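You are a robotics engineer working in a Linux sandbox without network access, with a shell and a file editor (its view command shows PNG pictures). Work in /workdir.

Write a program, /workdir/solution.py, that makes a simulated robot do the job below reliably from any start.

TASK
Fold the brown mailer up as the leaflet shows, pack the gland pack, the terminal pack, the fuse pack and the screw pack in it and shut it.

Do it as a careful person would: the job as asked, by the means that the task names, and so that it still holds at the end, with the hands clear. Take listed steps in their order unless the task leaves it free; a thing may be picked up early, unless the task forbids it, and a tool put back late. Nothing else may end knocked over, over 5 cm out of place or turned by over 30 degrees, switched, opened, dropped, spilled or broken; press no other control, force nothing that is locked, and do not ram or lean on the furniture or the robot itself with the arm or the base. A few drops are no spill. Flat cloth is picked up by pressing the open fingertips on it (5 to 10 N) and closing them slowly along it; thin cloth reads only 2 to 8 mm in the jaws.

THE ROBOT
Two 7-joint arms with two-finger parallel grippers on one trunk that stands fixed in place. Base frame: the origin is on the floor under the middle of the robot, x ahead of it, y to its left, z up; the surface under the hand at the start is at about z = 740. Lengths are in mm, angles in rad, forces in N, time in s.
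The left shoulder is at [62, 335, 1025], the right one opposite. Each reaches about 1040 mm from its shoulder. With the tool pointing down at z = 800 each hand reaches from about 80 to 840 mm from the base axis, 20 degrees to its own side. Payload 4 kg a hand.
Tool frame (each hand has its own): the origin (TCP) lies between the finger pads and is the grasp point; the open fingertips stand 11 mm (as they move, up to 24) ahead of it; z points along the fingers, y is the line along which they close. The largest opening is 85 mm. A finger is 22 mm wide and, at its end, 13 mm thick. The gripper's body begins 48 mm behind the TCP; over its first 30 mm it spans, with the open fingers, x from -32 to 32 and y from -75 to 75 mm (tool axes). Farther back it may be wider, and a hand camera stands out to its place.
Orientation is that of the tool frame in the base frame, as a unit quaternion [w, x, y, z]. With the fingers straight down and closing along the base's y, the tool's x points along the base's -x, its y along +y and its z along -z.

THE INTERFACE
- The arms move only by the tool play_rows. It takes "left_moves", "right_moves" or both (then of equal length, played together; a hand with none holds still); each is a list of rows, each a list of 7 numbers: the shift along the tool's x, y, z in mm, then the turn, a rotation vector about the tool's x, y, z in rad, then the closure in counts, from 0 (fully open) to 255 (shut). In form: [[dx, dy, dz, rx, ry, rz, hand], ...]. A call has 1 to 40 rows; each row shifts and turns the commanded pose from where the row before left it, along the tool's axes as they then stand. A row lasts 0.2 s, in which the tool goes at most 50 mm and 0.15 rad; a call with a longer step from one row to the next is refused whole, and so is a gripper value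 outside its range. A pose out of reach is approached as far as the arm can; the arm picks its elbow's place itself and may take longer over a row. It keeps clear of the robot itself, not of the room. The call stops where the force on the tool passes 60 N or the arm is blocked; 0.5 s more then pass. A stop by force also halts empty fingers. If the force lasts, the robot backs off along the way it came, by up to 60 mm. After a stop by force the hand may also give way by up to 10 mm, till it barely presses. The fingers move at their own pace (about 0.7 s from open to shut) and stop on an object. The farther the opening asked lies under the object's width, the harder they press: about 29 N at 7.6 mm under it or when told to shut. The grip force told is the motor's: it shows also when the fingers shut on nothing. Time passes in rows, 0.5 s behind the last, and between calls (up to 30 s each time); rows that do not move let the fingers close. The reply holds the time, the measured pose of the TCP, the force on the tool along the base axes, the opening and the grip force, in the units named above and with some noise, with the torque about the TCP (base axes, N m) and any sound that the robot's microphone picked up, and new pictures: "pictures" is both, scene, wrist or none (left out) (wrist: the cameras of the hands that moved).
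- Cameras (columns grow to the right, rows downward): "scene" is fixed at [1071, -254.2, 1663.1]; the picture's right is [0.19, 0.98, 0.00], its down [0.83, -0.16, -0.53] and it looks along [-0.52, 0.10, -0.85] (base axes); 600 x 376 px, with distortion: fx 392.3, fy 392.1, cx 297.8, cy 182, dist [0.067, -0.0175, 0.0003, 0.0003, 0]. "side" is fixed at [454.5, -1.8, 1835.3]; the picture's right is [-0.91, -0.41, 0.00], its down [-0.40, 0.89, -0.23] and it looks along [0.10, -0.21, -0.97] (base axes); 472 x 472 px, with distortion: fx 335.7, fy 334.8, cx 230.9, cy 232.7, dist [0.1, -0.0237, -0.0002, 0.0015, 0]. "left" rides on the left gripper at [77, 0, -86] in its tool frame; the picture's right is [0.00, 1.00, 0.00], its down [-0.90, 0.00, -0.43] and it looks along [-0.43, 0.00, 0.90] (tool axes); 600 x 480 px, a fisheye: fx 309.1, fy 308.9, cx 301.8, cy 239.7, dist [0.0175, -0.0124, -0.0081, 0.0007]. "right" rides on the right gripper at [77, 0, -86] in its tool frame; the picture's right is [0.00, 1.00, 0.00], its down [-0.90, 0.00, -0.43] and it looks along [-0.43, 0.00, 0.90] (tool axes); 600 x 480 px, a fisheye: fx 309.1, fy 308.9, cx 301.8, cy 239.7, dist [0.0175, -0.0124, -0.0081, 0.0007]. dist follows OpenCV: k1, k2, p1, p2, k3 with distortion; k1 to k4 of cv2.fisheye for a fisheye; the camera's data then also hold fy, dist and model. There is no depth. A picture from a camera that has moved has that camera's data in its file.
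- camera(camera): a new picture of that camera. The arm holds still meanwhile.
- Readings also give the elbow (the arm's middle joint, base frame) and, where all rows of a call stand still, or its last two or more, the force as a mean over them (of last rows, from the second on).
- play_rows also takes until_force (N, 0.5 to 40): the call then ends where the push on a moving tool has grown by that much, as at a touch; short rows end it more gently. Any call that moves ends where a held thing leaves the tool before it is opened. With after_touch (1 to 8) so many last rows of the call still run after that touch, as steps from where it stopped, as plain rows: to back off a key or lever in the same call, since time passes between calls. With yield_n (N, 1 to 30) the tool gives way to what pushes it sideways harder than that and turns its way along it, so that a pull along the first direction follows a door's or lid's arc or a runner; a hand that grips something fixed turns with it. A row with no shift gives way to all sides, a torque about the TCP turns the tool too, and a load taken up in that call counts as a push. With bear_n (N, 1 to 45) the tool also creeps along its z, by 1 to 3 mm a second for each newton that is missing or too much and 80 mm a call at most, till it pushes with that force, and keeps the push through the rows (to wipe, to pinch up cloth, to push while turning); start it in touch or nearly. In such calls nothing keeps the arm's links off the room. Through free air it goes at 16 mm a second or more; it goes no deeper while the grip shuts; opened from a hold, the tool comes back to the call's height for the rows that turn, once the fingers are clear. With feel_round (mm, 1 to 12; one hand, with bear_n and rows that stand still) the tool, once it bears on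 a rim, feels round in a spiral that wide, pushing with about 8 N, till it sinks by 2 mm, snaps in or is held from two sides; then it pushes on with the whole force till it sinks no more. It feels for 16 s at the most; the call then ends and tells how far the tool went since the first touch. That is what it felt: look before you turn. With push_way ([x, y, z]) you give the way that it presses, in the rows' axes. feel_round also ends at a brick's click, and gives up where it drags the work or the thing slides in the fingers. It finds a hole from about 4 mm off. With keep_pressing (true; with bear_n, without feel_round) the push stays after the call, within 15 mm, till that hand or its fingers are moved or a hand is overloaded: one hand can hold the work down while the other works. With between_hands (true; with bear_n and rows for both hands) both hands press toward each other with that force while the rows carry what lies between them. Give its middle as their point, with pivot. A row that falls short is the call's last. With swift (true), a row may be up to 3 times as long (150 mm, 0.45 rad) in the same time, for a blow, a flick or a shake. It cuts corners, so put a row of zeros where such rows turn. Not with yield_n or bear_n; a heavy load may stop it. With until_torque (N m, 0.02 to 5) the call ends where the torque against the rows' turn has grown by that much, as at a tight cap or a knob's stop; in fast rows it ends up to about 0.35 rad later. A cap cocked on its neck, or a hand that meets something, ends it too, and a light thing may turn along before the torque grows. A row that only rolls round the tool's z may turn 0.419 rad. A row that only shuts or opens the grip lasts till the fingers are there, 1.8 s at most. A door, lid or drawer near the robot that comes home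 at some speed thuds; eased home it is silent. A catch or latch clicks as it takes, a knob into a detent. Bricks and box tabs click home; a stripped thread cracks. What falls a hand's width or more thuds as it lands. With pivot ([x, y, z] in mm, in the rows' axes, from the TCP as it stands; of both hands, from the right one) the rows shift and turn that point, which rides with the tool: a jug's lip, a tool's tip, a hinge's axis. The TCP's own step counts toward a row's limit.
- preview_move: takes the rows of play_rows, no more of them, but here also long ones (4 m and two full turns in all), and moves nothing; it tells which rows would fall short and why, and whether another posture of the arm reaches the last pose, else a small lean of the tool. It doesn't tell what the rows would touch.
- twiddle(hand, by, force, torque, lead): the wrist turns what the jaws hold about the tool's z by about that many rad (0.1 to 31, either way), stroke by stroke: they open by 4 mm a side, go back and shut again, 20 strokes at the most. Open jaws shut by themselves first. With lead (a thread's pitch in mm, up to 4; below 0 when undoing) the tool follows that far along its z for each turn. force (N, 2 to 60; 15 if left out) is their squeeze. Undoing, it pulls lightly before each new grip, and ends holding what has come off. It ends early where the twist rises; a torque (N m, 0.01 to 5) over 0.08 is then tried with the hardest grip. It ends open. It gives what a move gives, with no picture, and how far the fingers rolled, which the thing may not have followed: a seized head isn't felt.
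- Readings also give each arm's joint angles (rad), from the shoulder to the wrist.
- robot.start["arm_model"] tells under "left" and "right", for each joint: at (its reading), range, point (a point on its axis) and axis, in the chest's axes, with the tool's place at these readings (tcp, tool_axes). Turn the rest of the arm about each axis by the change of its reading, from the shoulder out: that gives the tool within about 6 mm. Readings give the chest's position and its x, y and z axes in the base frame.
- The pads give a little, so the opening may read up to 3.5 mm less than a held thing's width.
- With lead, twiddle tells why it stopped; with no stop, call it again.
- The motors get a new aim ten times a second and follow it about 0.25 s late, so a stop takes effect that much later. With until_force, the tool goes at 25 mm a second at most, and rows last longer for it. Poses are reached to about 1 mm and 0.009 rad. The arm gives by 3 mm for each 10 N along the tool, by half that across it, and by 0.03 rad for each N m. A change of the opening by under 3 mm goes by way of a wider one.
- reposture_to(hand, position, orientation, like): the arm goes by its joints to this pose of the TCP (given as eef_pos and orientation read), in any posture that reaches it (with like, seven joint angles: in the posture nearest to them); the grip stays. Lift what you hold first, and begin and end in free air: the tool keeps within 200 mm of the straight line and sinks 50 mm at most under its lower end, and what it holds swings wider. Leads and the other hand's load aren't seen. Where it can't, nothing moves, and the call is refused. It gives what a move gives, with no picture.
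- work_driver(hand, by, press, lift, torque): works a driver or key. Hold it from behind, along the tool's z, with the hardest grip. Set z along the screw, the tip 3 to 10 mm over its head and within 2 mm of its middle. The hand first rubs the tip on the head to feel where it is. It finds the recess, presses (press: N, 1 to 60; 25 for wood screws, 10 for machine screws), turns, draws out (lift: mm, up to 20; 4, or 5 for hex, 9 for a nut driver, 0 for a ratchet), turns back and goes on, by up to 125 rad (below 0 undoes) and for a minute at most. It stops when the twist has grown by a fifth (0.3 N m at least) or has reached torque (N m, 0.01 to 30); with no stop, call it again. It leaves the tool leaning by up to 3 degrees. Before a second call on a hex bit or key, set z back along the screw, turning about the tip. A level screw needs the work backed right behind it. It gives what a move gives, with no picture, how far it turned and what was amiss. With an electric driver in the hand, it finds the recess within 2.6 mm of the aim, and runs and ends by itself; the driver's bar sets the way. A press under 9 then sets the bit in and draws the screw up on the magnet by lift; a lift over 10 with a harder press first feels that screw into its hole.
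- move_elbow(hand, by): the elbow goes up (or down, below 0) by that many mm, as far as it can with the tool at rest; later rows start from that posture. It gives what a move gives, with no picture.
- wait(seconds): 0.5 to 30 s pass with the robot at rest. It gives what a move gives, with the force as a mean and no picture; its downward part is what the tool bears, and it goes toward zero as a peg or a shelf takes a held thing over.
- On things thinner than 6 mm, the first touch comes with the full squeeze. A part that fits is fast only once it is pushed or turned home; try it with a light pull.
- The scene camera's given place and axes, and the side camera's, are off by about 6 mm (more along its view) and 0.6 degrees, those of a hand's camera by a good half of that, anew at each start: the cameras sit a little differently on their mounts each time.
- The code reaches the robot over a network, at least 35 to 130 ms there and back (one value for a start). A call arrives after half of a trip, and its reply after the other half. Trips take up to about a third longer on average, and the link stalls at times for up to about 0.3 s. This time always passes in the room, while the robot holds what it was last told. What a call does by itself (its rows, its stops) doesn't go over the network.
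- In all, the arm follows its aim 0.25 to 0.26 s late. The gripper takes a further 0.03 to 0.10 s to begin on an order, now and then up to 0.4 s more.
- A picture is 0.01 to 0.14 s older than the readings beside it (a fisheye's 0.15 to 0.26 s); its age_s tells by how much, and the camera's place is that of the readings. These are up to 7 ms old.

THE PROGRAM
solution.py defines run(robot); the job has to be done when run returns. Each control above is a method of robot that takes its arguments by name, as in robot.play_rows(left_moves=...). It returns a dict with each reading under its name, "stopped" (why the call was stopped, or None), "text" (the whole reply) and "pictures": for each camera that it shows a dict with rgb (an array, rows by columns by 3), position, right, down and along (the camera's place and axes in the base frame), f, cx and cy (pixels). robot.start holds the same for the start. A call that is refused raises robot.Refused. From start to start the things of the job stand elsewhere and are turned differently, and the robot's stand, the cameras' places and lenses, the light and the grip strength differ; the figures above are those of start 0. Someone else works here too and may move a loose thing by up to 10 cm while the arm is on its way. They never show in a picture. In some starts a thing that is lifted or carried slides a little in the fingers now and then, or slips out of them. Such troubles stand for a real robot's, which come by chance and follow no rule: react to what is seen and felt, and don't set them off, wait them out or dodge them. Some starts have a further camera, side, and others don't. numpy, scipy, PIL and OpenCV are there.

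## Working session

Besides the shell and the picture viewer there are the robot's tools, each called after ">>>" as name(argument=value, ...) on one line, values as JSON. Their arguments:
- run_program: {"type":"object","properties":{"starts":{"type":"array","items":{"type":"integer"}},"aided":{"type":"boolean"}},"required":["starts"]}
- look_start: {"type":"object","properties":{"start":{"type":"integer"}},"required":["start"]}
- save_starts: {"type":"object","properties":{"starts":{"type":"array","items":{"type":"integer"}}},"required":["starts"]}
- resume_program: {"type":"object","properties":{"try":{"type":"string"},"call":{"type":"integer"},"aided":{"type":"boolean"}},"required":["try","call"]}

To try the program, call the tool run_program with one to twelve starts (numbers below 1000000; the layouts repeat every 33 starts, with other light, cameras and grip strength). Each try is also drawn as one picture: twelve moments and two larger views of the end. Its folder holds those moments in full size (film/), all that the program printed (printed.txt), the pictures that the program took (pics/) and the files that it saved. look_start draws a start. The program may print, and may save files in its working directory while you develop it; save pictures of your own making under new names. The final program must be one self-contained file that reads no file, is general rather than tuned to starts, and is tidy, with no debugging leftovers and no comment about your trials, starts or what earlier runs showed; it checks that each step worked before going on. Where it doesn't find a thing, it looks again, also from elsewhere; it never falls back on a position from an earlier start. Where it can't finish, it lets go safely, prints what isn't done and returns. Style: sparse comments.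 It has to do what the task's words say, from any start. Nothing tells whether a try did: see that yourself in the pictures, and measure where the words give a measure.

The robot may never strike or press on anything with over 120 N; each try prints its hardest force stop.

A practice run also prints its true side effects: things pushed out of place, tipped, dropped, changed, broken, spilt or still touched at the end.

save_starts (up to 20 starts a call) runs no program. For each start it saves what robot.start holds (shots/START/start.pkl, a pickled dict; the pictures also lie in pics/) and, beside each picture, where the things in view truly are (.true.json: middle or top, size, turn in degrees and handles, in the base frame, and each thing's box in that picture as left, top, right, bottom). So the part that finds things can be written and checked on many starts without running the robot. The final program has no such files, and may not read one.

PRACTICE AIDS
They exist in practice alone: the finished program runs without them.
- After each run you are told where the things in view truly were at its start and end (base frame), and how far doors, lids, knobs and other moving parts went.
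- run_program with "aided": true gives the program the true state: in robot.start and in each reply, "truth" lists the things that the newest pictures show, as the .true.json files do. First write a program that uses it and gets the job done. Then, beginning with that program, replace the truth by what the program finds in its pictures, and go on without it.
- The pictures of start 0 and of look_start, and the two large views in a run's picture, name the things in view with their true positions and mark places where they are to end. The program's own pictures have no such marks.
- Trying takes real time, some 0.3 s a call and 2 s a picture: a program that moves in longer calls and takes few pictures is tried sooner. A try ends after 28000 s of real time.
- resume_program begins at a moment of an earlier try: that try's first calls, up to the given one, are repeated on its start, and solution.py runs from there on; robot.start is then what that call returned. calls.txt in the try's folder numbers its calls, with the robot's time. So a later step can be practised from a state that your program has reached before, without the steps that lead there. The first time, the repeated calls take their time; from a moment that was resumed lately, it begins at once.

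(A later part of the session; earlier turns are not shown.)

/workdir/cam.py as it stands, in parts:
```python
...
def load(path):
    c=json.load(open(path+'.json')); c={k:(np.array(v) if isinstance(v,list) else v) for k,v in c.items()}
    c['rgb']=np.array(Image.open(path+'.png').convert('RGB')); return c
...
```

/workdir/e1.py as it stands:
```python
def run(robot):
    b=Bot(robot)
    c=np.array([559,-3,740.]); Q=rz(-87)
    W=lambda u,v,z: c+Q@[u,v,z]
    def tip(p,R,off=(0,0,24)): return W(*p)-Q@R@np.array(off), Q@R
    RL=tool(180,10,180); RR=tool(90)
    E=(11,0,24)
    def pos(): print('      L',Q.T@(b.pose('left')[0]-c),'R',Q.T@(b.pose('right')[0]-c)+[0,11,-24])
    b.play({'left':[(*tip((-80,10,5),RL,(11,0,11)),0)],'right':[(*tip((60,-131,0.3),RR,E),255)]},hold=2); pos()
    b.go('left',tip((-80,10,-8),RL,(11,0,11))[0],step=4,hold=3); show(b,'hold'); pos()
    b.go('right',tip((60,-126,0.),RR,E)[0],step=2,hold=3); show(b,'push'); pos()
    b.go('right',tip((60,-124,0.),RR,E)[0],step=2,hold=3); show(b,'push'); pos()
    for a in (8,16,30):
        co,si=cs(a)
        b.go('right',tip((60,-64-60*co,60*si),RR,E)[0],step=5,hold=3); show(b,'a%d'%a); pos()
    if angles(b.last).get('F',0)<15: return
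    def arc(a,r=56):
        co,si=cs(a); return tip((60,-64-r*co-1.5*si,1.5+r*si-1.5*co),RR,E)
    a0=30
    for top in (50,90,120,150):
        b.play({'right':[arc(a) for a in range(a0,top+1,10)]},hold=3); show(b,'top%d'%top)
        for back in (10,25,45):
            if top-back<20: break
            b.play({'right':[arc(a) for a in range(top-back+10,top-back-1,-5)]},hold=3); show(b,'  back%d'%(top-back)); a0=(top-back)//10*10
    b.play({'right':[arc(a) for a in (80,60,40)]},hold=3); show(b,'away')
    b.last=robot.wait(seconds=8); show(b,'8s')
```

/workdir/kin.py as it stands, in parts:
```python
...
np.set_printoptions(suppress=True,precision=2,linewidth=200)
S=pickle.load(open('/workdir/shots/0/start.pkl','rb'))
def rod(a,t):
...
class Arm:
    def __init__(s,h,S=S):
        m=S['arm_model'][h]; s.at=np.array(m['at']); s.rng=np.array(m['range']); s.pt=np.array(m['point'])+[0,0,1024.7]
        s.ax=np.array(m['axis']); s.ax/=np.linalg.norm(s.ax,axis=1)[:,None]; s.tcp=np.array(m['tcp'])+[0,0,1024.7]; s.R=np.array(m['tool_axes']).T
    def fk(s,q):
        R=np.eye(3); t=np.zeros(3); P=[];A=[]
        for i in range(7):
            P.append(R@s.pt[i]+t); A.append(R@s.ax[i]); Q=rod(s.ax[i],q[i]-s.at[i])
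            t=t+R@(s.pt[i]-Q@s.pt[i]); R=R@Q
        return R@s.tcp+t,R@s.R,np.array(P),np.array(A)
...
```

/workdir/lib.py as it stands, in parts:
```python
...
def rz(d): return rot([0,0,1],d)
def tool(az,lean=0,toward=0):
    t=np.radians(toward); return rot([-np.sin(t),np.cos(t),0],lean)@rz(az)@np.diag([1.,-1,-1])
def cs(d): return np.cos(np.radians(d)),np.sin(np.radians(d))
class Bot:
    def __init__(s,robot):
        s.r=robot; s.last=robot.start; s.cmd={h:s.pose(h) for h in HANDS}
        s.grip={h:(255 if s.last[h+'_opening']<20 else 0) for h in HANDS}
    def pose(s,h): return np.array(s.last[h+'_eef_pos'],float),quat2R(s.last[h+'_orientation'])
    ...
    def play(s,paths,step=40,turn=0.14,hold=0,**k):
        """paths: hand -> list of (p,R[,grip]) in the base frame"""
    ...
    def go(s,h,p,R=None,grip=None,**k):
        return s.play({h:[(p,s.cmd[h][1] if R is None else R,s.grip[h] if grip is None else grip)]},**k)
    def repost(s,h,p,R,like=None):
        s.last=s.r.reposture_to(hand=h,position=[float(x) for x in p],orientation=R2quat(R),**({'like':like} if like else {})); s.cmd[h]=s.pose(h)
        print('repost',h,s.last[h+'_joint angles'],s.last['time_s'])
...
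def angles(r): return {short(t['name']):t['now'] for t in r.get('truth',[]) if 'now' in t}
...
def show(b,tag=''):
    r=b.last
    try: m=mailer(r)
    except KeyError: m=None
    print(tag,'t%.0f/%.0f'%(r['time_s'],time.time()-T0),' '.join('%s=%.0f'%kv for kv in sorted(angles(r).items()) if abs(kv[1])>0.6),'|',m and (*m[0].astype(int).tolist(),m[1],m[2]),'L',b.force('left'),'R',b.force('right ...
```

>>> resume_program(try="007_start26", call=3, aided=true)

```text
start 26: the program ran to its end; ended at 35 s after 7 calls; force stops 0; side effects: kit box is still touched; picture: runs/008_start26/film.png
truly, at the start (base frame, mm): brown mailer middle [559.0, -3.0, 741.0], turned -87.0 degrees; gland pack middle [658.0, 256.0, 751.0], turned 76.0 degrees; brown mailer inside top [563.0, -3.0, 743.0], turned -87.0 degrees; terminal pack middle [720.0, -285.0, 750.0], turned 37.0 degrees; fuse pack middle [457.0, 219.0, 749.0], turned 143.0 degrees; screw pack middle [498.0, -364.0, 749.0], turned 169.0 degrees; brown mailer left inner wall middle [550.0, 201.0, 742.0], turned to 0.0 degrees (shut 90.0, open 0.0); brown mailer left wall top middle [552.0, 167.0, 742.0], turned to 0.0 degrees (shut 90.0, open 0.0); brown mailer left front ear middle [459.0, 121.0, 742.0], turned to 0.0 degrees (shut 90.0, open 0.0); brown mailer left outer wall middle [553.0, 132.0, 741.0], turned to 0.0 degrees (shut 90.0, open 0.0); brown mailer right front ear middle [471.0, -136.0, 742.0], turned to -0.0 degrees (shut 90.0, open 0.0); brown mailer left back ear middle [648.0, 129.0, 741.0], turned to 0.0 degrees (shut 90.0, open 0.0); brown mailer right wall top middle [567.0, -173.0, 742.0], turned to 0.0 degrees (shut 90.0, open 0.0); brown mailer right outer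 wall middle [565.0, -138.0, 742.0], turned to 0.0 degrees (shut 90.0, open 0.0); brown mailer right inner wall middle [568.0, -207.0, 742.0], turned to 0.0 degrees (shut 90.0, open 0.0); brown mailer front wall middle [464.0, -7.0, 742.0], turned to 0.0 degrees (shut 90.0, open 0.0)
truly, at the end (base frame, mm): brown mailer middle [561.0, -3.0, 741.0], turned -87.0 degrees; gland pack middle [658.0, 256.0, 751.0], turned 76.0 degrees; brown mailer inside top [565.0, -3.0, 743.0], turned -87.0 degrees; terminal pack middle [720.0, -285.0, 750.0], turned 37.0 degrees; fuse pack middle [457.0, 219.0, 749.0], turned 143.0 degrees; screw pack middle [498.0, -364.0, 749.0], turned 169.0 degrees; brown mailer left outer wall middle [554.0, 131.0, 741.0], turned to 0.0 degrees (shut 90.0, open 0.0); brown mailer front wall middle [466.0, -8.0, 742.0], turned to 0.8 degrees (shut 90.0, open 0.0); brown mailer right front ear middle [474.0, -137.0, 742.0], turned to 0.0 degrees (shut 90.0, open 0.0); brown mailer left wall top middle [552.0, 166.0, 742.0], turned to -0.0 degrees (shut 90.0, open 0.0); brown mailer left back ear middle [649.0, 130.0, 742.0], turned to 0.0 degrees (shut 90.0, open 0.0); brown mailer back wall middle [657.0, 2.0, 741.0], turned to 0.0 degrees (shut 90.0, open 0.0); brown mailer left front ear middle [460.0, 120.0, 742.0], turned to 0.0 degrees (shut 90.0, open 0.0); brown mailer left inner wall middle [551.0, 201.0, 742.0], turned to -0.0 degrees (shut 90.0, open 0.0); brown mailer right outer wall middle [568.0, -138.0, 742.0], turned to 0.0 degrees (shut 90.0, open 0.0); brown mailer right wall top middle [570.0, -173.0, 742.0], turned to -0.0 degrees (shut 90.0, open 0.0)
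truly, parts that move: brown mailer left inner wall turns from 90 (shut) to 0 (open) degrees: 0 at the start, 0 to 0 on the way, -0 at the end; brown mailer left wall top turns from 90 (shut) to 0 (open) degrees: 0 at the start, 0 to 0 on the way, -0 at the end; brown mailer left front ear turns from 90 (shut) to 0 (open) degrees: 0 at the start, 0 to 0 on the way, 0 at the end; brown mailer left outer wall turns from 90 (shut) to 0 (open) degrees: 0 at the start, 0 to 0 on the way, 0 at the end; brown mailer right front ear turns from 90 (shut) to 0 (open) degrees: -0 at the start, -0 to -0 on the way, 0 at the end; brown mailer left back ear turns from 90 (shut) to 0 (open) degrees: 0 at the start, 0 to 0 on the way, 0 at the end; brown mailer right wall top turns from 90 (shut) to 0 (open) degrees: 0 at the start, 0 to 0 on the way, -0 at the end; brown mailer right outer wall turns from 90 (shut) to 0 (open) degrees: 0 at the start, 0 to 0 on the way, 0 at the end
      L [-72.6   9.3  17.7] R [  59.8 -131.     1.4]
   ! left off [-0.7  1.7 10.3] 0.3 deg [-3.6  2.2 16.4] [ 0.2  0.9 -0.3  1.5  0.2  0.7 -2.1] 
hold t27/20  | (559, -3, 741, -87.0, 0) L [-3.6  2.2 16.4] R [ 0.1 -0.1  0.2]
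      L [-72.8   9.4  15. ] R [  59.9 -131.3    1.6]
push t29/23  | (559, -3, 741, -87.0, 0) L [-4.1  2.4 16.7] R [-1.9 -0.7  0. ]
      L [-72.8   9.5  15. ] R [  60.6 -127.1    1.3]
push t30/27  | (561, -3, 741, -87.0, 0) L [-2.1  1.9 16. ] R [-3.5 -1.1  0.8]
      L [-72.5  10.7  15.1] R [  60.8 -124.9    1. ]
a8 t32/31 F=1 | (561, -3, 741, -87.0, 0) L [-2.1  1.6 16. ] R [-0.2 -0.3 -0.3]
      L [-72.4  10.8  15.1] R [  60.7 -122.6    8.7]
a16 t34/33 F=1 | (561, -3, 741, -87.0, 0) L [-2.   1.7 15.6] R [ 0.2  0.  -0.1]
      L [-72.4  10.8  15.1] R [  60.7 -121.5   17.3]
a30 t35/35 F=1 | (561, -3, 741, -87.0, 0) L [-2.   1.4 15.8] R [ 0.1  0.1 -0.2]
      L [-72.4  10.8  15.1] R [  60.2 -115.4   31. ]
```

```bash
cd /workdir; d=$(ls -d runs/* | tail -1); head -22 $d/printed.txt
```

```text
      L [-72.6   9.3  17.7] R [  59.8 -131.     1.4]
   ! left off [-0.7  1.7 10.3] 0.3 deg [-3.6  2.2 16.4] [ 0.2  0.9 -0.3  1.5  0.2  0.7 -2.1] 
hold t27/20  | (559, -3, 741, -87.0, 0) L [-3.6  2.2 16.4] R [ 0.1 -0.1  0.2]
      L [-72.8   9.4  15. ] R [  59.9 -131.3    1.6]
push t29/23  | (559, -3, 741, -87.0, 0) L [-4.1  2.4 16.7] R [-1.9 -0.7  0. ]
      L [-72.8   9.5  15. ] R [  60.6 -127.1    1.3]
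push t30/27  | (561, -3, 741, -87.0, 0) L [-2.1  1.9 16. ] R [-3.5 -1.1  0.8]
      L [-72.5  10.7  15.1] R [  60.8 -124.9    1. ]
a8 t32/31 F=1 | (561, -3, 741, -87.0, 0) L [-2.1  1.6 16. ] R [-0.2 -0.3 -0.3]
      L [-72.4  10.8  15.1] R [  60.7 -122.6    8.7]
a16 t34/33 F=1 | (561, -3, 741, -87.0, 0) L [-2.   1.7 15.6] R [ 0.2  0.  -0.1]
      L [-72.4  10.8  15.1] R [  60.7 -121.5   17.3]
a30 t35/35 F=1 | (561, -3, 741, -87.0, 0) L [-2.   1.4 15.8] R [ 0.1  0.1 -0.2]
      L [-72.4  10.8  15.1] R [  60.2 -115.4   31. ]
```

```bash
cd /workdir; python3 - <<'E'
s=open('e1.py').read()
a=s.index("    b.go('left',tip((-80,10,-8)"); z=s.index("    if angles(b.last)")
s=s[:a]+'''    b.go('left',tip((-80,10,-5),RL,(11,0,11))[0],step=4,hold=3); show(b,'hold'); pos()
    b.go('left',tip((-80,10,-15),RL,(11,0,11))[0],step=4,hold=3); show(b,'hold'); pos()
    b.go('left',tip((-80,10,-22),RL,(11,0,11))[0],step=4,hold=3); show(b,'hold'); pos()
    b.go('right',tip((60,-129,-1.5),RR,E)[0],step=2,hold=3); show(b,'down'); pos()
    b.go('right',tip((60,-122,-1.5),RR,E)[0],step=2,hold=3); show(b,'push'); pos()
    b.go('right',tip((60,-118,-1.5),RR,E)[0],step=2,hold=3); show(b,'push'); pos()
    for a in (8,16,30):
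        co,si=cs(a)
        b.go('right',tip((60,-64-54*co,-1+58*si),RR,E)[0],step=5,hold=2); show(b,'a%d'%a); pos()
'''+s[z:]
s=s.replace("b.play({'left':[(*tip((-80,10,5),RL,(11,0,11)),0)],'right':[(*tip((60,-131,0.3),RR,E),255)]},hold=2); pos()","b.play({'left':[(*tip((-80,10,5),RL,(11,0,11)),0)],'right':[(*tip((60,-131,0.3),RR,E),255)]},hold=2,pictures='wrist'); pos()")
open('e1.py','w').write(s)
E
cat lib.py e1.py > solution.py
```

```text
(no output)
```

>>> resume_program(try="007_start26", call=3, aided=true)

```text
start 26: the program ran to its end; ended at 40 s after 10 calls; force stops 0; side effects: kit box is still touched; picture: runs/009_start26/film.png
truly, at the start (base frame, mm): brown mailer middle [559.0, -3.0, 741.0], turned -87.0 degrees; gland pack middle [658.0, 256.0, 751.0], turned 76.0 degrees; brown mailer inside top [563.0, -3.0, 743.0], turned -87.0 degrees; terminal pack middle [720.0, -285.0, 750.0], turned 37.0 degrees; fuse pack middle [457.0, 219.0, 749.0], turned 143.0 degrees; screw pack middle [498.0, -364.0, 749.0], turned 169.0 degrees; brown mailer left inner wall middle [550.0, 201.0, 742.0], turned to 0.0 degrees (shut 90.0, open 0.0); brown mailer left wall top middle [552.0, 167.0, 742.0], turned to 0.0 degrees (shut 90.0, open 0.0); brown mailer left front ear middle [459.0, 121.0, 742.0], turned to 0.0 degrees (shut 90.0, open 0.0); brown mailer left outer wall middle [553.0, 132.0, 741.0], turned to 0.0 degrees (shut 90.0, open 0.0); brown mailer right front ear middle [471.0, -136.0, 742.0], turned to -0.0 degrees (shut 90.0, open 0.0); brown mailer left back ear middle [648.0, 129.0, 741.0], turned to 0.0 degrees (shut 90.0, open 0.0); brown mailer right wall top middle [567.0, -173.0, 742.0], turned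 to 0.0 degrees (shut 90.0, open 0.0); brown mailer right outer wall middle [565.0, -138.0, 742.0], turned to 0.0 degrees (shut 90.0, open 0.0); brown mailer right inner wall middle [568.0, -207.0, 742.0], turned to 0.0 degrees (shut 90.0, open 0.0); brown mailer front wall middle [464.0, -7.0, 742.0], turned to 0.0 degrees (shut 90.0, open 0.0)
truly, at the end (base frame, mm): brown mailer middle [564.0, -4.0, 741.0], turned -86.0 degrees; gland pack middle [658.0, 256.0, 751.0], turned 76.0 degrees; brown mailer inside top [568.0, -3.0, 743.0], turned -86.0 degrees; terminal pack middle [720.0, -285.0, 750.0], turned 37.0 degrees; fuse pack middle [457.0, 219.0, 749.0], turned 143.0 degrees; screw pack middle [498.0, -364.0, 749.0], turned 169.0 degrees; brown mailer left outer wall middle [555.0, 131.0, 741.0], turned to 0.0 degrees (shut 90.0, open 0.0); brown mailer front wall middle [469.0, -10.0, 741.0], turned to 0.0 degrees (shut 90.0, open 0.0); brown mailer right front ear middle [478.0, -138.0, 742.0], turned to 0.0 degrees (shut 90.0, open 0.0); brown mailer left wall top middle [553.0, 166.0, 742.0], turned to -0.0 degrees (shut 90.0, open 0.0); brown mailer left back ear middle [650.0, 131.0, 742.0], turned to 0.0 degrees (shut 90.0, open 0.0); brown mailer back wall middle [659.0, 2.0, 741.0], turned to 0.0 degrees (shut 90.0, open 0.0); brown mailer left front ear middle [462.0, 119.0, 742.0], turned to 0.0 degrees (shut 90.0, open 0.0); brown mailer left inner wall middle [551.0, 200.0, 742.0], turned to -0.0 degrees (shut 90.0, open 0.0); brown mailer right outer wall middle [572.0, -138.0, 742.0], turned to 0.1 degrees (shut 90.0, open 0.0); brown mailer right wall top middle [574.0, -173.0, 742.0], turned to -0.0 degrees (shut 90.0, open 0.0)
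truly, parts that move: brown mailer left inner wall turns from 90 (shut) to 0 (open) degrees: 0 at the start, 0 to 0 on the way, -0 at the end; brown mailer left wall top turns from 90 (shut) to 0 (open) degrees: 0 at the start, 0 to 0 on the way, -0 at the end; brown mailer left front ear turns from 90 (shut) to 0 (open) degrees: 0 at the start, 0 to 0 on the way, 0 at the end; brown mailer left outer wall turns from 90 (shut) to 0 (open) degrees: 0 at the start, 0 to 0 on the way, 0 at the end; brown mailer right front ear turns from 90 (shut) to 0 (open) degrees: -0 at the start, -0 to -0 on the way, 0 at the end; brown mailer left back ear turns from 90 (shut) to 0 (open) degrees: 0 at the start, 0 to 0 on the way, 0 at the end; brown mailer right wall top turns from 90 (shut) to 0 (open) degrees: 0 at the start, 0 to 0 on the way, -0 at the end; brown mailer right outer wall turns from 90 (shut) to 0 (open) degrees: 0 at the start, 0 to 0.2 on the way, 0.1 at the end
      L [-72.6   9.3  17.7] R [  59.8 -131.     1.4]
   ! left off [-0.7  1.5  7.3] 0.3 deg [-3.6  0.9 11.6] [ 0.2  0.9 -0.3  1.5  0.2  0.7 -2.1] 
hold t27/32  | (559, -3, 741, -87.0, 0) L [-3.6  0.9 11.6] R [-0.3 -0.2  0.2]
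      L [-72.6   9.4  15. ] R [  59.9 -131.2    1.5]
   ! left off [-0.3  1.4 16.9] 0.4 deg [-7.6  4.1 28.1] [ 0.2  0.9 -0.3  1.5  0.2  0.7 -2.1] 
hold t29/36  | (559, -3, 741, -87.0, 0) L [-7.6  4.1 28.1] R [ 0.3  0.  -0.1]
      L [-72.5   9.8  14.6] R [  59.9 -131.4    1.7]
   ! left off [ 0.3  1.3 23.8] 0.6 deg [-10.7   6.   40. ] [ 0.2  0.9 -0.3  1.5  0.2  0.7 -2.1] 
hold t30/40  | (559, -3, 741, -87.0, 0) L [-10.7   6.   40. ] R [-0.1 -0.1  0.2]
      L [-72.4  10.4  14.5] R [  60.  -131.5    1.7]
down t33/44  | (560, -3, 741, -88.0, 0) L [-9.9  5.9 39.7] R [-0.   0.5  1.2]
      L [-72.2  10.6  14.5] R [  60.6 -129.6   -0.2]
   ! right off [-4.2 -1.1  1.5] 0.3 deg [-7.8 -1.1  6.3] [ 0.8  0.7  0.2  1.9 -0.3  0.6 -0.3] 
push t35/48  | (560, -3, 741, -87.0, 0) L [-9.3  5.4 39.1] R [-7.8 -1.1  6.3]
      L [-72.1  10.9  14.5] R [  60.9 -126.3   -0. ]
   ! right off [-6.1 -1.6  1.4] 0.5 deg [-10.9  -2.6   8.2] [ 0.8  0.7  0.2  1.8 -0.3  0.6 -0.3] 
push t36/52  | (561, -4, 741, -87.0, 0) L [-7.   5.1 38.3] R [-10.9  -2.6   8.2]
      L [-72.   12.1  14.4] R [  61.3 -124.2   -0.1]
   ! right off [-3.7 -2.4 -2.1] 0.6 deg [-6.5 -2.6 -0.7] [ 0.8  0.7  0.3  1.8 -0.3  0.6 -0.3] 
a8 t38/55 F=5 | (563, -4, 741, -86.0, 0) L [-5.7  4.5 37.6] R [-6.5 -2.6 -0.7]
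      L [-71.6  13.   14.2] R [  62.2 -121.3    5. ]
a16 t39/57  | (564, -4, 741, -86.0, 0) L [-5.6  4.2 37.7] R [-0.5 -0.1 -0.1]
      L [-71.5  13.1  14.2] R [  60.6 -115.8   15.3]
a30 t40/60  | (564, -4, 741, -86.0, 0) L [-5.7  3.5 37.9] R [-0.1  0.2  0.2]
      L [-71.4  13.1  14.2] R [  60.9 -110.4   28.3]
```

```bash
cd /workdir; d=$(ls -d runs/* | tail -1); head -22 $d/printed.txt
```

```text
      L [-72.6   9.3  17.7] R [  59.8 -131.     1.4]
   ! left off [-0.7  1.5  7.3] 0.3 deg [-3.6  0.9 11.6] [ 0.2  0.9 -0.3  1.5  0.2  0.7 -2.1] 
hold t27/32  | (559, -3, 741, -87.0, 0) L [-3.6  0.9 11.6] R [-0.3 -0.2  0.2]
      L [-72.6   9.4  15. ] R [  59.9 -131.2    1.5]
   ! left off [-0.3  1.4 16.9] 0.4 deg [-7.6  4.1 28.1] [ 0.2  0.9 -0.3  1.5  0.2  0.7 -2.1] 
hold t29/36  | (559, -3, 741, -87.0, 0) L [-7.6  4.1 28.1] R [ 0.3  0.  -0.1]
      L [-72.5   9.8  14.6] R [  59.9 -131.4    1.7]
   ! left off [ 0.3  1.3 23.8] 0.6 deg [-10.7   6.   40. ] [ 0.2  0.9 -0.3  1.5  0.2  0.7 -2.1] 
hold t30/40  | (559, -3, 741, -87.0, 0) L [-10.7   6.   40. ] R [-0.1 -0.1  0.2]
      L [-72.4  10.4  14.5] R [  60.  -131.5    1.7]
down t33/44  | (560, -3, 741, -88.0, 0) L [-9.9  5.9 39.7] R [-0.   0.5  1.2]
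      L [-72.2  10.6  14.5] R [  60.6 -129.6   -0.2]
   ! right off [-4.2 -1.1  1.5] 0.3 deg [-7.8 -1.1  6.3] [ 0.8  0.7  0.2  1.9 -0.3  0.6 -0.3] 
push t35/48  | (560, -3, 741, -87.0, 0) L [-9.3  5.4 39.1] R [-7.8 -1.1  6.3]
      L [-72.1  10.9  14.5] R [  60.9 -126.3   -0. ]
   ! right off [-6.1 -1.6  1.4] 0.5 deg [-10.9  -2.6   8.2] [ 0.8  0.7  0.2  1.8 -0.3  0.6 -0.3] 
push t36/52  | (561, -4, 741, -87.0, 0) L [-7.   5.1 38.3] R [-10.9  -2.6   8.2]
      L [-72.   12.1  14.4] R [  61.3 -124.2   -0.1]
   ! right off [-3.7 -2.4 -2.1] 0.6 deg [-6.5 -2.6 -0.7] [ 0.8  0.7  0.3  1.8 -0.3  0.6 -0.3] 
a8 t38/55 F=5 | (563, -4, 741, -86.0, 0) L [-5.7  4.5 37.6] R [-6.5 -2.6 -0.7]
      L [-71.6  13.   14.2] R [  62.2 -121.3    5. ]
a16 t39/57  | (564, -4, 741, -86.0, 0) L [-5.6  4.2 37.7] R [-0.5 -0.1 -0.1]
```

```bash
cd /workdir; cat > fitc.py <<'E'
from kin import *
from scipy.optimize import nnls
D=[('left',[0.2,0.9,-0.3,1.5,0.2,0.7,-2.1],[-0.7,1.5,7.3],[-3.6,0.9,11.6]),
('left',[0.2,0.9,-0.3,1.5,0.2,0.7,-2.1],[-0.3,1.4,16.9],[-7.6,4.1,28.1]),
('left',[0.2,0.9,-0.3,1.5,0.2,0.7,-2.1],[0.3,1.3,23.8],[-10.7,6,40]),
('right',[0.8,0.7,0.2,1.8,-0.3,0.6,-0.3],[-6.1,-1.6,1.4],[-10.9,-2.6,8.2]),
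('right',[0.8,0.7,0.2,1.8,-0.3,0.6,-0.3],[-3.7,-2.4,-2.1],[-6.5,-2.6,-0.7]),
('right',[0.8,0.7,0.2,1.9,-0.3,0.6,-0.3],[-4.2,-1.1,1.5],[-7.8,-1.1,6.3]),
('right',[-0.119,0.62,0.305,2.149,2.724,-0.435,2.323],[-1.1,-0.1,3.7],[-1,1.7,10]),
('right',[0.6,0.5,0.6,2.3,-0.6,0.5,-1.],[0.7,-5.2,0.1],[0.4,-11.7,3.3])]
M=[];y=[]
for h,q,d,F in D:
    p,R,P,A=Arm(h).fk(q); J=np.cross(A,p-P); F=np.array(F); z=R[:,2]
    t=J*(J@F)[:,None]/1000
    M.append(np.column_stack([t[:4].sum(0),t[4:].sum(0),z*(z@F),F-z*(z@F)])); y.append(d)
M=np.vstack(M); y=np.concatenate(y)
for cols in ([0,1],[0,1,2,3]):
    x,r=nnls(M[:,cols],y); print(x*1000,r); print(np.c_[y,M[:,cols]@x].reshape(-1,3,2).transpose(0,2,1).reshape(-1,6))
E
python3 fitc.py
```

```text
[1.6  4.92] 14.392312050432782
[[-0.7   1.5   7.3   0.95 -1.96  5.17]
 [-0.3   1.4  16.9   3.68 -2.44 12.55]
 [ 0.3   1.3  23.8   5.37 -3.27 17.87]
 [-6.1  -1.6   1.4  -9.54 -0.31 -0.37]
 [-3.7  -2.4  -2.1  -7.41 -2.55 -2.97]
 [-4.2  -1.1   1.5  -7.17 -0.36  0.09]
 [-1.1  -0.1   3.7   1.02  0.81  1.83]
 [ 0.7  -5.2   0.1   2.61 -6.47  0.15]]
[  0.67   2.85 398.06 132.74] 4.176722603385271
[[-0.7   1.5   7.3  -0.36 -0.28  6.79]
 [-0.3   1.4  16.9  -0.11  0.61 16.51]
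 [ 0.3   1.3  23.8  -0.08  0.98 23.51]
 [-6.1  -1.6   1.4  -6.28 -0.9   3.2 ]
 [-3.7  -2.4  -2.1  -4.46 -1.62 -1.45]
 [-4.2  -1.1   1.5  -4.54 -0.5   2.48]
 [-1.1  -0.1   3.7   0.22  0.67  4.75]
 [ 0.7  -5.2   0.1   1.46 -4.63  1.37]]
```

```bash
cd /workdir; python3 - <<'E'
s=open('lib.py').read()
s=s.replace("    def repost(","""    def give(s,h,F,R=None):
        m=s.model[h]; q=np.array(s.last[h+'_joint angles'])-m['at']
        Rm=np.eye(3); t=np.zeros(3); P=[];A=[]
        for pt,ax,d in zip(np.array(m['point']),np.array(m['axis']),q):
            P.append(Rm@pt+t); A.append(Rm@ax); Q=Rot.from_rotvec(ax*d).as_matrix(); t=t+Rm@(pt-Q@pt); Rm=Rm@Q
        J=np.cross(A,Rm@m['tcp']+t-P); z=s.cmd[h][1][:,2]; F=np.array(F,float)
        return J.T@(np.array([.67]*4+[2.85]*3)*1e-6*(J@F))+0.14*F+0.24*z*(z@F)
    def repost(""")
s=s.replace("s.r=robot; ","s.r=robot; s.model=robot.start.get('arm_model') or MODEL; ")
import pickle
s+="MODEL="+repr(pickle.load(open('shots/0/start.pkl','rb'))['arm_model'])+"\n"
open('lib.py','w').write(s)
s=open('e1.py').read()
a=s.index("    b.go('left',tip((-80,10,-5)"); z=s.index("    if angles(b.last)")
s=s[:a]+'''    b.go('left',tip((-80,10,3),RL,(11,0,11))[0]-b.give('left',Q@[0,5,35]),step=6,hold=3); show(b,'hold'); pos()
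    def edge(a,F):
        co,si=cs(a); return tip((60,-64-63.3*co,-0.5+63*si),RR,E)[0]-b.give('right',Q@(F*np.array([0,-co,si])+np.array([0,-si,-co])*min(3,a/3))),Q@RR
    b.go('right',tip((60,-129,-1.5),RR,E)[0],step=2,hold=1); show(b,'down'); pos()
    b.play({'right':[edge(0,12)]},step=3,hold=2); show(b,'push'); pos()
    b.play({'right':[edge(a,12) for a in (4,8,12,16,20)]+[edge(25,9),edge(30,6)]},hold=2); show(b,'lift'); pos()
'''+s[z:]
open('e1.py','w').write(s)
E
cat lib.py e1.py > solution.py
```

```text
(no output)
```

>>> resume_program(try="007_start26", call=3, aided=true)

```text
start 26: the program ran to its end; ended at 33 s after 5 calls; force stops 0; side effects: kit box is still touched; picture: runs/010_start26/film.png
truly, at the start (base frame, mm): brown mailer middle [559.0, -3.0, 741.0], turned -87.0 degrees; gland pack middle [658.0, 256.0, 751.0], turned 76.0 degrees; brown mailer inside top [563.0, -3.0, 743.0], turned -87.0 degrees; terminal pack middle [720.0, -285.0, 750.0], turned 37.0 degrees; fuse pack middle [457.0, 219.0, 749.0], turned 143.0 degrees; screw pack middle [498.0, -364.0, 749.0], turned 169.0 degrees; brown mailer left inner wall middle [550.0, 201.0, 742.0], turned to 0.0 degrees (shut 90.0, open 0.0); brown mailer left wall top middle [552.0, 167.0, 742.0], turned to 0.0 degrees (shut 90.0, open 0.0); brown mailer left front ear middle [459.0, 121.0, 742.0], turned to 0.0 degrees (shut 90.0, open 0.0); brown mailer left outer wall middle [553.0, 132.0, 741.0], turned to 0.0 degrees (shut 90.0, open 0.0); brown mailer right front ear middle [471.0, -136.0, 742.0], turned to -0.0 degrees (shut 90.0, open 0.0); brown mailer left back ear middle [648.0, 129.0, 741.0], turned to 0.0 degrees (shut 90.0, open 0.0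); brown mailer right wall top middle [567.0, -173.0, 742.0], turned to 0.0 degrees (shut 90.0, open 0.0); brown mailer right outer wall middle [565.0, -138.0, 742.0], turned to 0.0 degrees (shut 90.0, open 0.0); brown mailer right inner wall middle [568.0, -207.0, 742.0], turned to 0.0 degrees (shut 90.0, open 0.0); brown mailer front wall middle [464.0, -7.0, 742.0], turned to 0.0 degrees (shut 90.0, open 0.0)
truly, at the end (base frame, mm): brown mailer middle [561.0, -3.0, 741.0], turned -87.0 degrees; gland pack middle [658.0, 256.0, 751.0], turned 76.0 degrees; brown mailer inside top [565.0, -3.0, 743.0], turned -87.0 degrees; terminal pack middle [720.0, -285.0, 750.0], turned 37.0 degrees; fuse pack middle [456.0, 219.0, 749.0], turned 143.0 degrees; screw pack middle [498.0, -364.0, 749.0], turned 169.0 degrees; brown mailer left outer wall middle [553.0, 132.0, 741.0], turned to 0.0 degrees (shut 90.0, open 0.0); brown mailer front wall middle [466.0, -9.0, 741.0], turned to 0.0 degrees (shut 90.0, open 0.0); brown mailer right front ear middle [475.0, -137.0, 742.0], turned to 0.0 degrees (shut 90.0, open 0.0); brown mailer left wall top middle [551.0, 166.0, 742.0], turned to -0.0 degrees (shut 90.0, open 0.0); brown mailer left back ear middle [648.0, 131.0, 741.0], turned to 0.0 degrees (shut 90.0, open 0.0); brown mailer left front ear middle [460.0, 120.0, 741.0], turned to 0.0 degrees (shut 90.0, open 0.0); brown mailer back wall middle [657.0, 2.0, 741.0], turned to 0.0 degrees (shut 90.0, open 0.0); brown mailer left inner wall middle [549.0, 201.0, 742.0], turned to -0.0 degrees (shut 90.0, open 0.0); brown mailer right outer wall middle [569.0, -138.0, 742.0], turned to 0.0 degrees (shut 90.0, open 0.0); brown mailer right wall top middle [571.0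, -173.0, 742.0], turned to -0.0 degrees (shut 90.0, open 0.0)
truly, parts that move: brown mailer left inner wall turns from 90 (shut) to 0 (open) degrees: 0 at the start, 0 to 0 on the way, -0 at the end; brown mailer left wall top turns from 90 (shut) to 0 (open) degrees: 0 at the start, 0 to 0 on the way, -0 at the end; brown mailer left front ear turns from 90 (shut) to 0 (open) degrees: 0 at the start, 0 to 0 on the way, 0 at the end; brown mailer left outer wall turns from 90 (shut) to 0 (open) degrees: 0 at the start, 0 to 0 on the way, 0 at the end; brown mailer right front ear turns from 90 (shut) to 0 (open) degrees: -0 at the start, -0 to -0 on the way, 0 at the end; brown mailer left back ear turns from 90 (shut) to 0 (open) degrees: 0 at the start, 0 to 0 on the way, 0 at the end; brown mailer right wall top turns from 90 (shut) to 0 (open) degrees: 0 at the start, 0 to 0 on the way, -0 at the end; brown mailer right outer wall turns from 90 (shut) to 0 (open) degrees: 0 at the start, 0 to 0 on the way, 0 at the end
      L [-72.6   9.3  17.7] R [  59.8 -131.     1.4]
   ! left off [ 5.6 -0.7 21.3] 0.8 deg [-0.9  1.4 33.3] [ 0.2  0.9 -0.3  1.5  0.2  0.7 -2.1] 
hold t27/21  | (559, -3, 741, -87.0, 0) L [-0.9  1.4 33.3] R [ 0.1 -0.1  0.1]
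      L [-72.9   6.3  14.3] R [  59.9 -131.4    1.7]
down t28/22  | (559, -3, 741, -87.0, 0) L [-0.7  0.3 32.5] R [-0.8  0.3  1.1]
      L [-72.8   6.2  14.2] R [  59.6 -129.1   -0.1]
   ! right off [-5.7 -1.6 -0. ] 0.7 deg [-7.3 -1.2  0.2] [ 0.8  0.7  0.2  1.8 -0.3  0.6 -0.3] 
push t30/26  | (561, -3, 741, -87.0, 0) L [-0.6  0.6 32.8] R [-7.3 -1.2  0.2]
      L [-72.8   6.4  14.2] R [  60.9 -125.     0.9]
lift t33/29  | (561, -3, 741, -87.0, 0) L [-1.   0.4 32.5] R [-0.2 -0.1  0.1]
      L [-72.7   6.4  14.1] R [  60.1 -114.2   33. ]
```

```bash
cd /workdir; d=$(ls -d runs/* | tail -1); head -12 $d/printed.txt
```

```text
      L [-72.6   9.3  17.7] R [  59.8 -131.     1.4]
   ! left off [ 5.6 -0.7 21.3] 0.8 deg [-0.9  1.4 33.3] [ 0.2  0.9 -0.3  1.5  0.2  0.7 -2.1] 
hold t27/21  | (559, -3, 741, -87.0, 0) L [-0.9  1.4 33.3] R [ 0.1 -0.1  0.1]
      L [-72.9   6.3  14.3] R [  59.9 -131.4    1.7]
down t28/22  | (559, -3, 741, -87.0, 0) L [-0.7  0.3 32.5] R [-0.8  0.3  1.1]
      L [-72.8   6.2  14.2] R [  59.6 -129.1   -0.1]
   ! right off [-5.7 -1.6 -0. ] 0.7 deg [-7.3 -1.2  0.2] [ 0.8  0.7  0.2  1.8 -0.3  0.6 -0.3] 
push t30/26  | (561, -3, 741, -87.0, 0) L [-0.6  0.6 32.8] R [-7.3 -1.2  0.2]
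      L [-72.8   6.4  14.2] R [  60.9 -125.     0.9]
lift t33/29  | (561, -3, 741, -87.0, 0) L [-1.   0.4 32.5] R [-0.2 -0.1  0.1]
      L [-72.7   6.4  14.1] R [  60.1 -114.2   33. ]
```

```bash
cd /workdir; cat > e1.py <<'E'
def run(robot):
    b=Bot(robot)
    c=np.array([559,-3,740.]); Q=rz(-87)
    W=lambda u,v,z: c+Q@[u,v,z]
    def tip(p,R,off=(0,0,24)): return W(*p)-Q@R@np.array(off), Q@R
    RL=tool(180,15,135); RR=tool(90)
    E=(11,0,24); U=30
    def pos(): print('      L',Q.T@(b.pose('left')[0]-c),'R',Q.T@(b.pose('right')[0]-c)+[0,11,-24])
    RL=tool(150,15,150)
    b.play({'left':[(*tip((10,90,5),RL,(11,0,11)),0)],'right':[(*tip((U,-131,0.3),RR,E),255)]},hold=2,pictures='wrist'); pos()
    b.go('left',tip((10,90,3),RL,(11,0,11))[0]-b.give('left',Q@[0,5,35]),step=6,hold=2); show(b,'hold'); pos()
    def edge(a,F,dz=0):
        co,si=cs(a); return tip((U,-64-63.3*co,-0.5+63*si+dz),RR,E)[0]-b.give('right',Q@(F*np.array([0,-co,si])+np.array([0,-si,-co])*min(2,a/3))),Q@RR
    b.go('right',tip((U,-129,-1.5),RR,E)[0],step=2); show(b,'down'); pos()
    b.play({'right':[edge(0,12,-1.5)]},step=3,hold=2); show(b,'push'); pos()
    for a in (2,4,6,8,11,14,18,24,30):
        b.play({'right':[edge(a,12 if a<20 else 8,-1.5)]}); show(b,'a%d'%a); print(angles(b.last).get('F')); pos()
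        if a>6 and angles(b.last).get('F',0)<2: return
E
cat lib.py e1.py > solution.py
```

```text
(no output)
```

>>> resume_program(try="007_start26", call=3, aided=true)

```text
start 26: the program crashed; ended at 28 s after 2 calls; force stops 0; side effects: kit box is still touched; kit box back is still touched; kit box lid is still touched; picture: runs/011_start26/film.png
truly, at the start (base frame, mm): brown mailer middle [559.0, -3.0, 741.0], turned -87.0 degrees; gland pack middle [658.0, 256.0, 751.0], turned 76.0 degrees; brown mailer inside top [563.0, -3.0, 743.0], turned -87.0 degrees; terminal pack middle [720.0, -285.0, 750.0], turned 37.0 degrees; fuse pack middle [457.0, 219.0, 749.0], turned 143.0 degrees; screw pack middle [498.0, -364.0, 749.0], turned 169.0 degrees; brown mailer left inner wall middle [550.0, 201.0, 742.0], turned to 0.0 degrees (shut 90.0, open 0.0); brown mailer left wall top middle [552.0, 167.0, 742.0], turned to 0.0 degrees (shut 90.0, open 0.0); brown mailer left front ear middle [459.0, 121.0, 742.0], turned to 0.0 degrees (shut 90.0, open 0.0); brown mailer left outer wall middle [553.0, 132.0, 741.0], turned to 0.0 degrees (shut 90.0, open 0.0); brown mailer right front ear middle [471.0, -136.0, 742.0], turned to -0.0 degrees (shut 90.0, open 0.0); brown mailer left back ear middle [648.0, 129.0, 741.0], turned to 0.0 degrees (shut 90.0, open 0.0); brown mailer right wall top middle [567.0, -173.0, 742.0], turned to 0.0 degrees (shut 90.0, open 0.0); brown mailer right outer wall middle [565.0, -138.0, 742.0], turned to 0.0 degrees (shut 90.0, open 0.0); brown mailer right inner wall middle [568.0, -207.0, 742.0], turned to 0.0 degrees (shut 90.0, open 0.0); brown mailer front wall middle [464.0, -7.0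, 742.0], turned to 0.0 degrees (shut 90.0, open 0.0)
truly, at the end (base frame, mm): brown mailer middle [559.0, -3.0, 741.0], turned -87.0 degrees; gland pack middle [658.0, 256.0, 751.0], turned 76.0 degrees; brown mailer inside top [563.0, -3.0, 743.0], turned -87.0 degrees; terminal pack middle [720.0, -285.0, 750.0], turned 37.0 degrees; fuse pack middle [457.0, 219.0, 749.0], turned 143.0 degrees; screw pack middle [498.0, -364.0, 749.0], turned 169.0 degrees; brown mailer back wall middle [655.0, 1.0, 741.0], turned to -0.0 degrees (shut 90.0, open 0.0); brown mailer front wall middle [464.0, -7.0, 742.0], turned to -0.0 degrees (shut 90.0, open 0.0); brown mailer lid middle [749.0, 5.0, 741.0], turned to 0.0 degrees (shut 90.0, open 0.0); brown mailer right front ear middle [471.0, -136.0, 742.0], turned to -0.0 degrees (shut 90.0, open 0.0); brown mailer right back ear middle [659.0, -128.0, 741.0], turned to 0.0 degrees (shut 90.0, open 0.0); brown mailer left back ear middle [648.0, 129.0, 741.0], turned to 0.0 degrees (shut 90.0, open 0.0); brown mailer right outer wall middle [565.0, -138.0, 741.0], turned to 0.0 degrees (shut 90.0, open 0.0); brown mailer right lid wing middle [755.0, -110.0, 741.0], turned to 0.0 degrees (shut 90.0, open 0.0); brown mailer left front ear middle [460.0, 121.0, 742.0], turned to 0.0 degrees (shut 90.0, open 0.0); brown mailer left lid wing middle [745.0, 121.0, 742.0], turned to 0.0 degrees (shut 90.0, open 0.0)
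truly, parts that move: brown mailer left inner wall turns from 90 (shut) to 0 (open) degrees: 0 at the start, 0 to 0 on the way, -0 at the end; brown mailer left wall top turns from 90 (shut) to 0 (open) degrees: 0 at the start, 0 to 0 on the way, -0 at the end; brown mailer left front ear turns from 90 (shut) to 0 (open) degrees: 0 at the start, 0 to 0 on the way, 0 at the end; brown mailer left outer wall turns from 90 (shut) to 0 (open) degrees: 0 at the start, 0 to 0 on the way, 0 at the end; brown mailer right front ear turns from 90 (shut) to 0 (open) degrees: -0 at the start, -0 to -0 on the way, -0 at the end; brown mailer left back ear turns from 90 (shut) to 0 (open) degrees: 0 at the start, 0 to 0 on the way, 0 at the end; brown mailer right wall top turns from 90 (shut) to 0 (open) degrees: 0 at the start, 0 to 0 on the way, -0 at the end; brown mailer right outer wall turns from 90 (shut) to 0 (open) degrees: 0 at the start, 0 to 0 on the way, 0 at the end
      L [13.6 85.6 17.8] R [  29.3 -130.4    1.4]
   ! left off [ 5.2  1.1 24.8] 0.9 deg [-0.5  2.7 30.1] [ 0.2  1.2 -0.5  0.8  0.2  1.1 -1.6] 
Traceback (most recent call last):
  File "solution.py", line 86, in run
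    b.go('left',tip((10,90,3),RL,(11,0,11))[0]-b.give('left',Q@[0,5,35]),step=6,hold=2); show(b,'hold'); pos()
    ~~~~^^^^^^^^^^^^^^^^^^^^^^^^^^^^^^^^^^^^^^^^^^^^^^^^^^^^^^^^^^^^^^^^^^^^^^^^^^^^^^^
  File "solution.py", line 52, in go
    return s.play({h:[(p,s.cmd[h][1] if R is None else R,s.grip[h] if grip is None else grip)]},**k)
           ~~~~~~^^^^^^^^^^^^^^^^^^^^^^^^^^^^^^^^^^^^^^^^^^^^^^^^^^^^^^^^^^^^^^^^^^^^^^^^^^^^^^^^^^^
  File "solution.py", line 47, in play
    if np.linalg.norm(e)>25 and not s.last['stopped'] and 'bear_n' not in k: raise RuntimeError('short '+s.last['text'][-600:])
                                                                             ^^^^^^^^^^^^^^^^^^^^^^^^^^^^^^^^^^^^^^^^^^^^^^^^^^
RuntimeError: short 501, 0.836, 0.234, 1.134, -1.632]
left_elbow: [441.5, 238.5, 1172.5]
right_eef_pos: [418.9, -39.7, 765.7]
right_orientation: [0.002, 1.0, 0.025, 0.002]
right_contact_force: [0.2, -0.3, 0.2]
right_mean force: [-0.03, -0.17, -0.02]
right_wrist_torque: [-0.03, 0.01, -0.04]
right_opening: 0.0
right_grasp_force: 24.5
right_joint angles: [0.852, 0.75, 0.262, 1.806, -0.302, 0.623, -0.361]
right_elbow: [254.3, -114.6, 1332.4]
left joints allow a turn about the tool's z of: [5.061, -1.745]
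chest position: [-0.5, -0.0, 1024.7]
chest axes: [[1.0, 0.0, 0.0007], [0.0, 1.0, -0.0001], [-0.0007, 0.0001, 1.0]]
```

```bash
cd /workdir; sed -i "s/if np.linalg.norm(e)>25 and not/if np.linalg.norm(e)>25 and np.linalg.norm(s.force(h))<5 and not/; s/+s.last\['text'\]\[-600:\]/+h/" lib.py; cat lib.py e1.py > solution.py
```

```text
(no output)
```

>>> resume_program(try="007_start26", call=3, aided=true)

```text
start 26: the program ran to its end; ended at 37 s after 13 calls; force stops 0; side effects: kit box is still touched; kit box front is still touched; kit box back is still touched; kit box lid is still touched; picture: runs/012_start26/film.png
truly, at the start (base frame, mm): brown mailer middle [559.0, -3.0, 741.0], turned -87.0 degrees; gland pack middle [658.0, 256.0, 751.0], turned 76.0 degrees; brown mailer inside top [563.0, -3.0, 743.0], turned -87.0 degrees; terminal pack middle [720.0, -285.0, 750.0], turned 37.0 degrees; fuse pack middle [457.0, 219.0, 749.0], turned 143.0 degrees; screw pack middle [498.0, -364.0, 749.0], turned 169.0 degrees; brown mailer left inner wall middle [550.0, 201.0, 742.0], turned to 0.0 degrees (shut 90.0, open 0.0); brown mailer left wall top middle [552.0, 167.0, 742.0], turned to 0.0 degrees (shut 90.0, open 0.0); brown mailer left front ear middle [459.0, 121.0, 742.0], turned to 0.0 degrees (shut 90.0, open 0.0); brown mailer left outer wall middle [553.0, 132.0, 741.0], turned to 0.0 degrees (shut 90.0, open 0.0); brown mailer right front ear middle [471.0, -136.0, 742.0], turned to -0.0 degrees (shut 90.0, open 0.0); brown mailer left back ear middle [648.0, 129.0, 741.0], turned to 0.0 degrees (shut 90.0, open 0.0); brown mailer right wall top middle [567.0, -173.0, 742.0], turned to 0.0 degrees (shut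 90.0, open 0.0); brown mailer right outer wall middle [565.0, -138.0, 742.0], turned to 0.0 degrees (shut 90.0, open 0.0); brown mailer right inner wall middle [568.0, -207.0, 742.0], turned to 0.0 degrees (shut 90.0, open 0.0); brown mailer front wall middle [464.0, -7.0, 742.0], turned to 0.0 degrees (shut 90.0, open 0.0)
truly, at the end (base frame, mm): brown mailer middle [561.0, -4.0, 746.0], turned -87.0 degrees; gland pack middle [658.0, 256.0, 751.0], turned 76.0 degrees; brown mailer inside top [565.0, -4.0, 747.0], turned -87.0 degrees; terminal pack middle [720.0, -285.0, 750.0], turned 37.0 degrees; fuse pack middle [457.0, 219.0, 749.0], turned 143.0 degrees; screw pack middle [498.0, -364.0, 749.0], turned 169.0 degrees; brown mailer back wall middle [656.0, 1.0, 741.0], turned to 3.9 degrees (shut 90.0, open 0.0); brown mailer front wall middle [467.0, -9.0, 759.0], turned to 12.5 degrees (shut 90.0, open 0.0); brown mailer lid middle [750.0, 6.0, 742.0], turned to 0.0 degrees (shut 90.0, open 0.0); brown mailer right front ear middle [475.0, -137.0, 759.0], turned to 0.0 degrees (shut 90.0, open 0.0); brown mailer right back ear middle [661.0, -128.0, 741.0], turned to 0.0 degrees (shut 90.0, open 0.0); brown mailer left back ear middle [648.0, 129.0, 741.0], turned to 0.0 degrees (shut 90.0, open 0.0); brown mailer right outer wall middle [568.0, -139.0, 746.0], turned to 0.5 degrees (shut 90.0, open 0.0); brown mailer right lid wing middle [757.0, -110.0, 742.0], turned to 0.1 degrees (shut 90.0, open 0.0); brown mailer left front ear middle [461.0, 120.0, 759.0], turned to 0.0 degrees (shut 90.0, open 0.0); brown mailer left outer wall middle [554.0, 131.0, 746.0], turned to 0.6 degrees (shut 90.0, open 0.0)
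truly, parts that move: brown mailer left inner wall turns from 90 (shut) to 0 (open) degrees: 0 at the start, 0 to 0 on the way, -0 at the end; brown mailer left wall top turns from 90 (shut) to 0 (open) degrees: 0 at the start, 0 to 0 on the way, -0 at the end; brown mailer left front ear turns from 90 (shut) to 0 (open) degrees: 0 at the start, 0 to 0 on the way, 0 at the end; brown mailer left outer wall turns from 90 (shut) to 0 (open) degrees: 0 at the start, 0 to 0.6 on the way, 0.6 at the end; brown mailer right front ear turns from 90 (shut) to 0 (open) degrees: -0 at the start, -0 to -0 on the way, 0 at the end; brown mailer left back ear turns from 90 (shut) to 0 (open) degrees: 0 at the start, 0 to 0 on the way, 0 at the end; brown mailer right wall top turns from 90 (shut) to 0 (open) degrees: 0 at the start, 0 to 0 on the way, -0 at the end; brown mailer right outer wall turns from 90 (shut) to 0 (open) degrees: 0 at the start, 0 to 0.5 on the way, 0.5 at the end
] R [-0.  -0.2 -0. ]
      L [13.3 82.2 14.9] R [  29.5 -131.1    1.4]
down t28/23  | (559, -3, 741, -87.0, 0) L [-1.6  3.6 30. ] R [ 1.   0.1 -0.3]
      L [13.3 82.2 14.9] R [  29.5 -128.7    0.1]
   ! right off [-7.4  0.3  1.1] 0.6 deg [-9.9 -0.7  2.7] [ 0.8  0.8  0.3  1.8 -0.3  0.6 -0.3] 
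push t30/26  | (559, -3, 741, -87.0, 0) L [-0.8  3.2 30.4] R [-9.9 -0.7  2.7]
      L [13.3 82.2 14.9] R [  28.9 -126.6    0.5]
   ! right off [-7.3  0.1 -0.9] 0.7 deg [-8.3 -0.8 -0.1] [ 0.8  0.8  0.3  1.8 -0.3  0.6 -0.3] 
a2 t31/28  | (559, -3, 741, -87.0, 0) L [-1.2  3.2 30.9] R [-8.3 -0.8 -0.1]
0.3
      L [13.3 82.3 14.9] R [  29.1 -126.4    0.8]
   ! right off [-7.  -0.3 -1.2] 0.7 deg [-9.4  0.  -0.8] [ 0.8  0.8  0.3  1.8 -0.3  0.7 -0.3] 
a4 t32/29 F=2 | (560, -3, 741, -87.0, 0) L [-1.6  2.2 29.8] R [-9.4  0.  -0.8]
2.1
      L [13.3 82.4 14.9] R [  29.6 -126.     2.8]
   ! right off [-7.1 -0.3 -1.5] 0.7 deg [-9.7  0.5 -1.2] [ 0.8  0.8  0.3  1.8 -0.3  0.7 -0.4] 
a6 t33/30 F=4 | (560, -4, 741, -87.0, 0) L [-1.4  3.  30.3] R [-9.7  0.5 -1.2]
4.0
      L [13.3 82.5 14.9] R [  29.6 -125.8    4.9]
   ! right off [-6.7 -0.5 -1.5] 0.7 deg [-8.8  0.3 -0.9] [ 0.8  0.8  0.3  1.8 -0.3  0.7 -0.4] 
a8 t33/32 F=6 | (560, -4, 742, -87.0, 0) L [-0.9  3.  30.4] R [-8.8  0.3 -0.9]
5.7
      L [13.3 82.6 14.8] R [  29.8 -125.2    6.8]
   ! right off [-6.9 -0.6 -1.2] 0.7 deg [-9.1  0.4 -0.4] [ 0.8  0.7  0.3  1.8 -0.3  0.7 -0.4] 
a11 t34/33 F=8 | (560, -4, 742, -87.0, 0) L [ 0.   2.9 30.3] R [-9.1  0.4 -0.4]
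7.9
      L [13.2 82.2 14.7] R [  30. -125.   10.]
   ! right off [-6.9 -0.9 -1.3] 0.7 deg [-8.  -1.2 -2.3] [ 0.8  0.7  0.3  1.8 -0.3  0.7 -0.4] 
a14 t35/35 B=1 F=9 | (560, -4, 742, -87.0, 1) L [-0.8  3.1 29.5] R [-8.  -1.2 -2.3]
8.6
      L [13.1 82.1 14.8] R [  30.4 -124.4   12.8]
   ! right off [-7.4 -1.3 -1. ] 0.7 deg [-8.4 -1.4 -1.4] [ 0.8  0.7  0.3  1.8 -0.3  0.7 -0.4] 
a18 t36/36 B=2 F=10 | (560, -4, 743, -87.0, 2) L [-0.7  3.  30.3] R [-8.4 -1.4 -1.4]
9.5
      L [13.1 82.  14.8] R [  30.8 -123.9   16.9]
   ! right off [-6.3 -1.3 -1.4] 0.6 deg [-7.7 -0.5 -2.5] [ 0.8  0.7  0.3  1.8 -0.3  0.7 -0.4] 
a24 t36/37 B=3 F=10 | (561, -4, 745, -87.0, 3) L [ 0.   2.3 29.4] R [-7.7 -0.5 -2.5]
10.1
      L [13.  81.8 14.9] R [  30.9 -123.    22.4]
   ! right off [-8.1 -1.2 -2.1] 0.8 deg [-10.5  -0.8  -0.9] [ 0.8  0.7  0.3  1.8 -0.3  0.7 -0.4] 
a30 t37/39 B=4 F=12 | (561, -4, 746, -87.0, 4) L [-0.5  3.1 32. ] R [-10.5  -0.8  -0.9]
12.5
      L [13.  81.8 15. ] R [  30.9 -122.    27.1]
```

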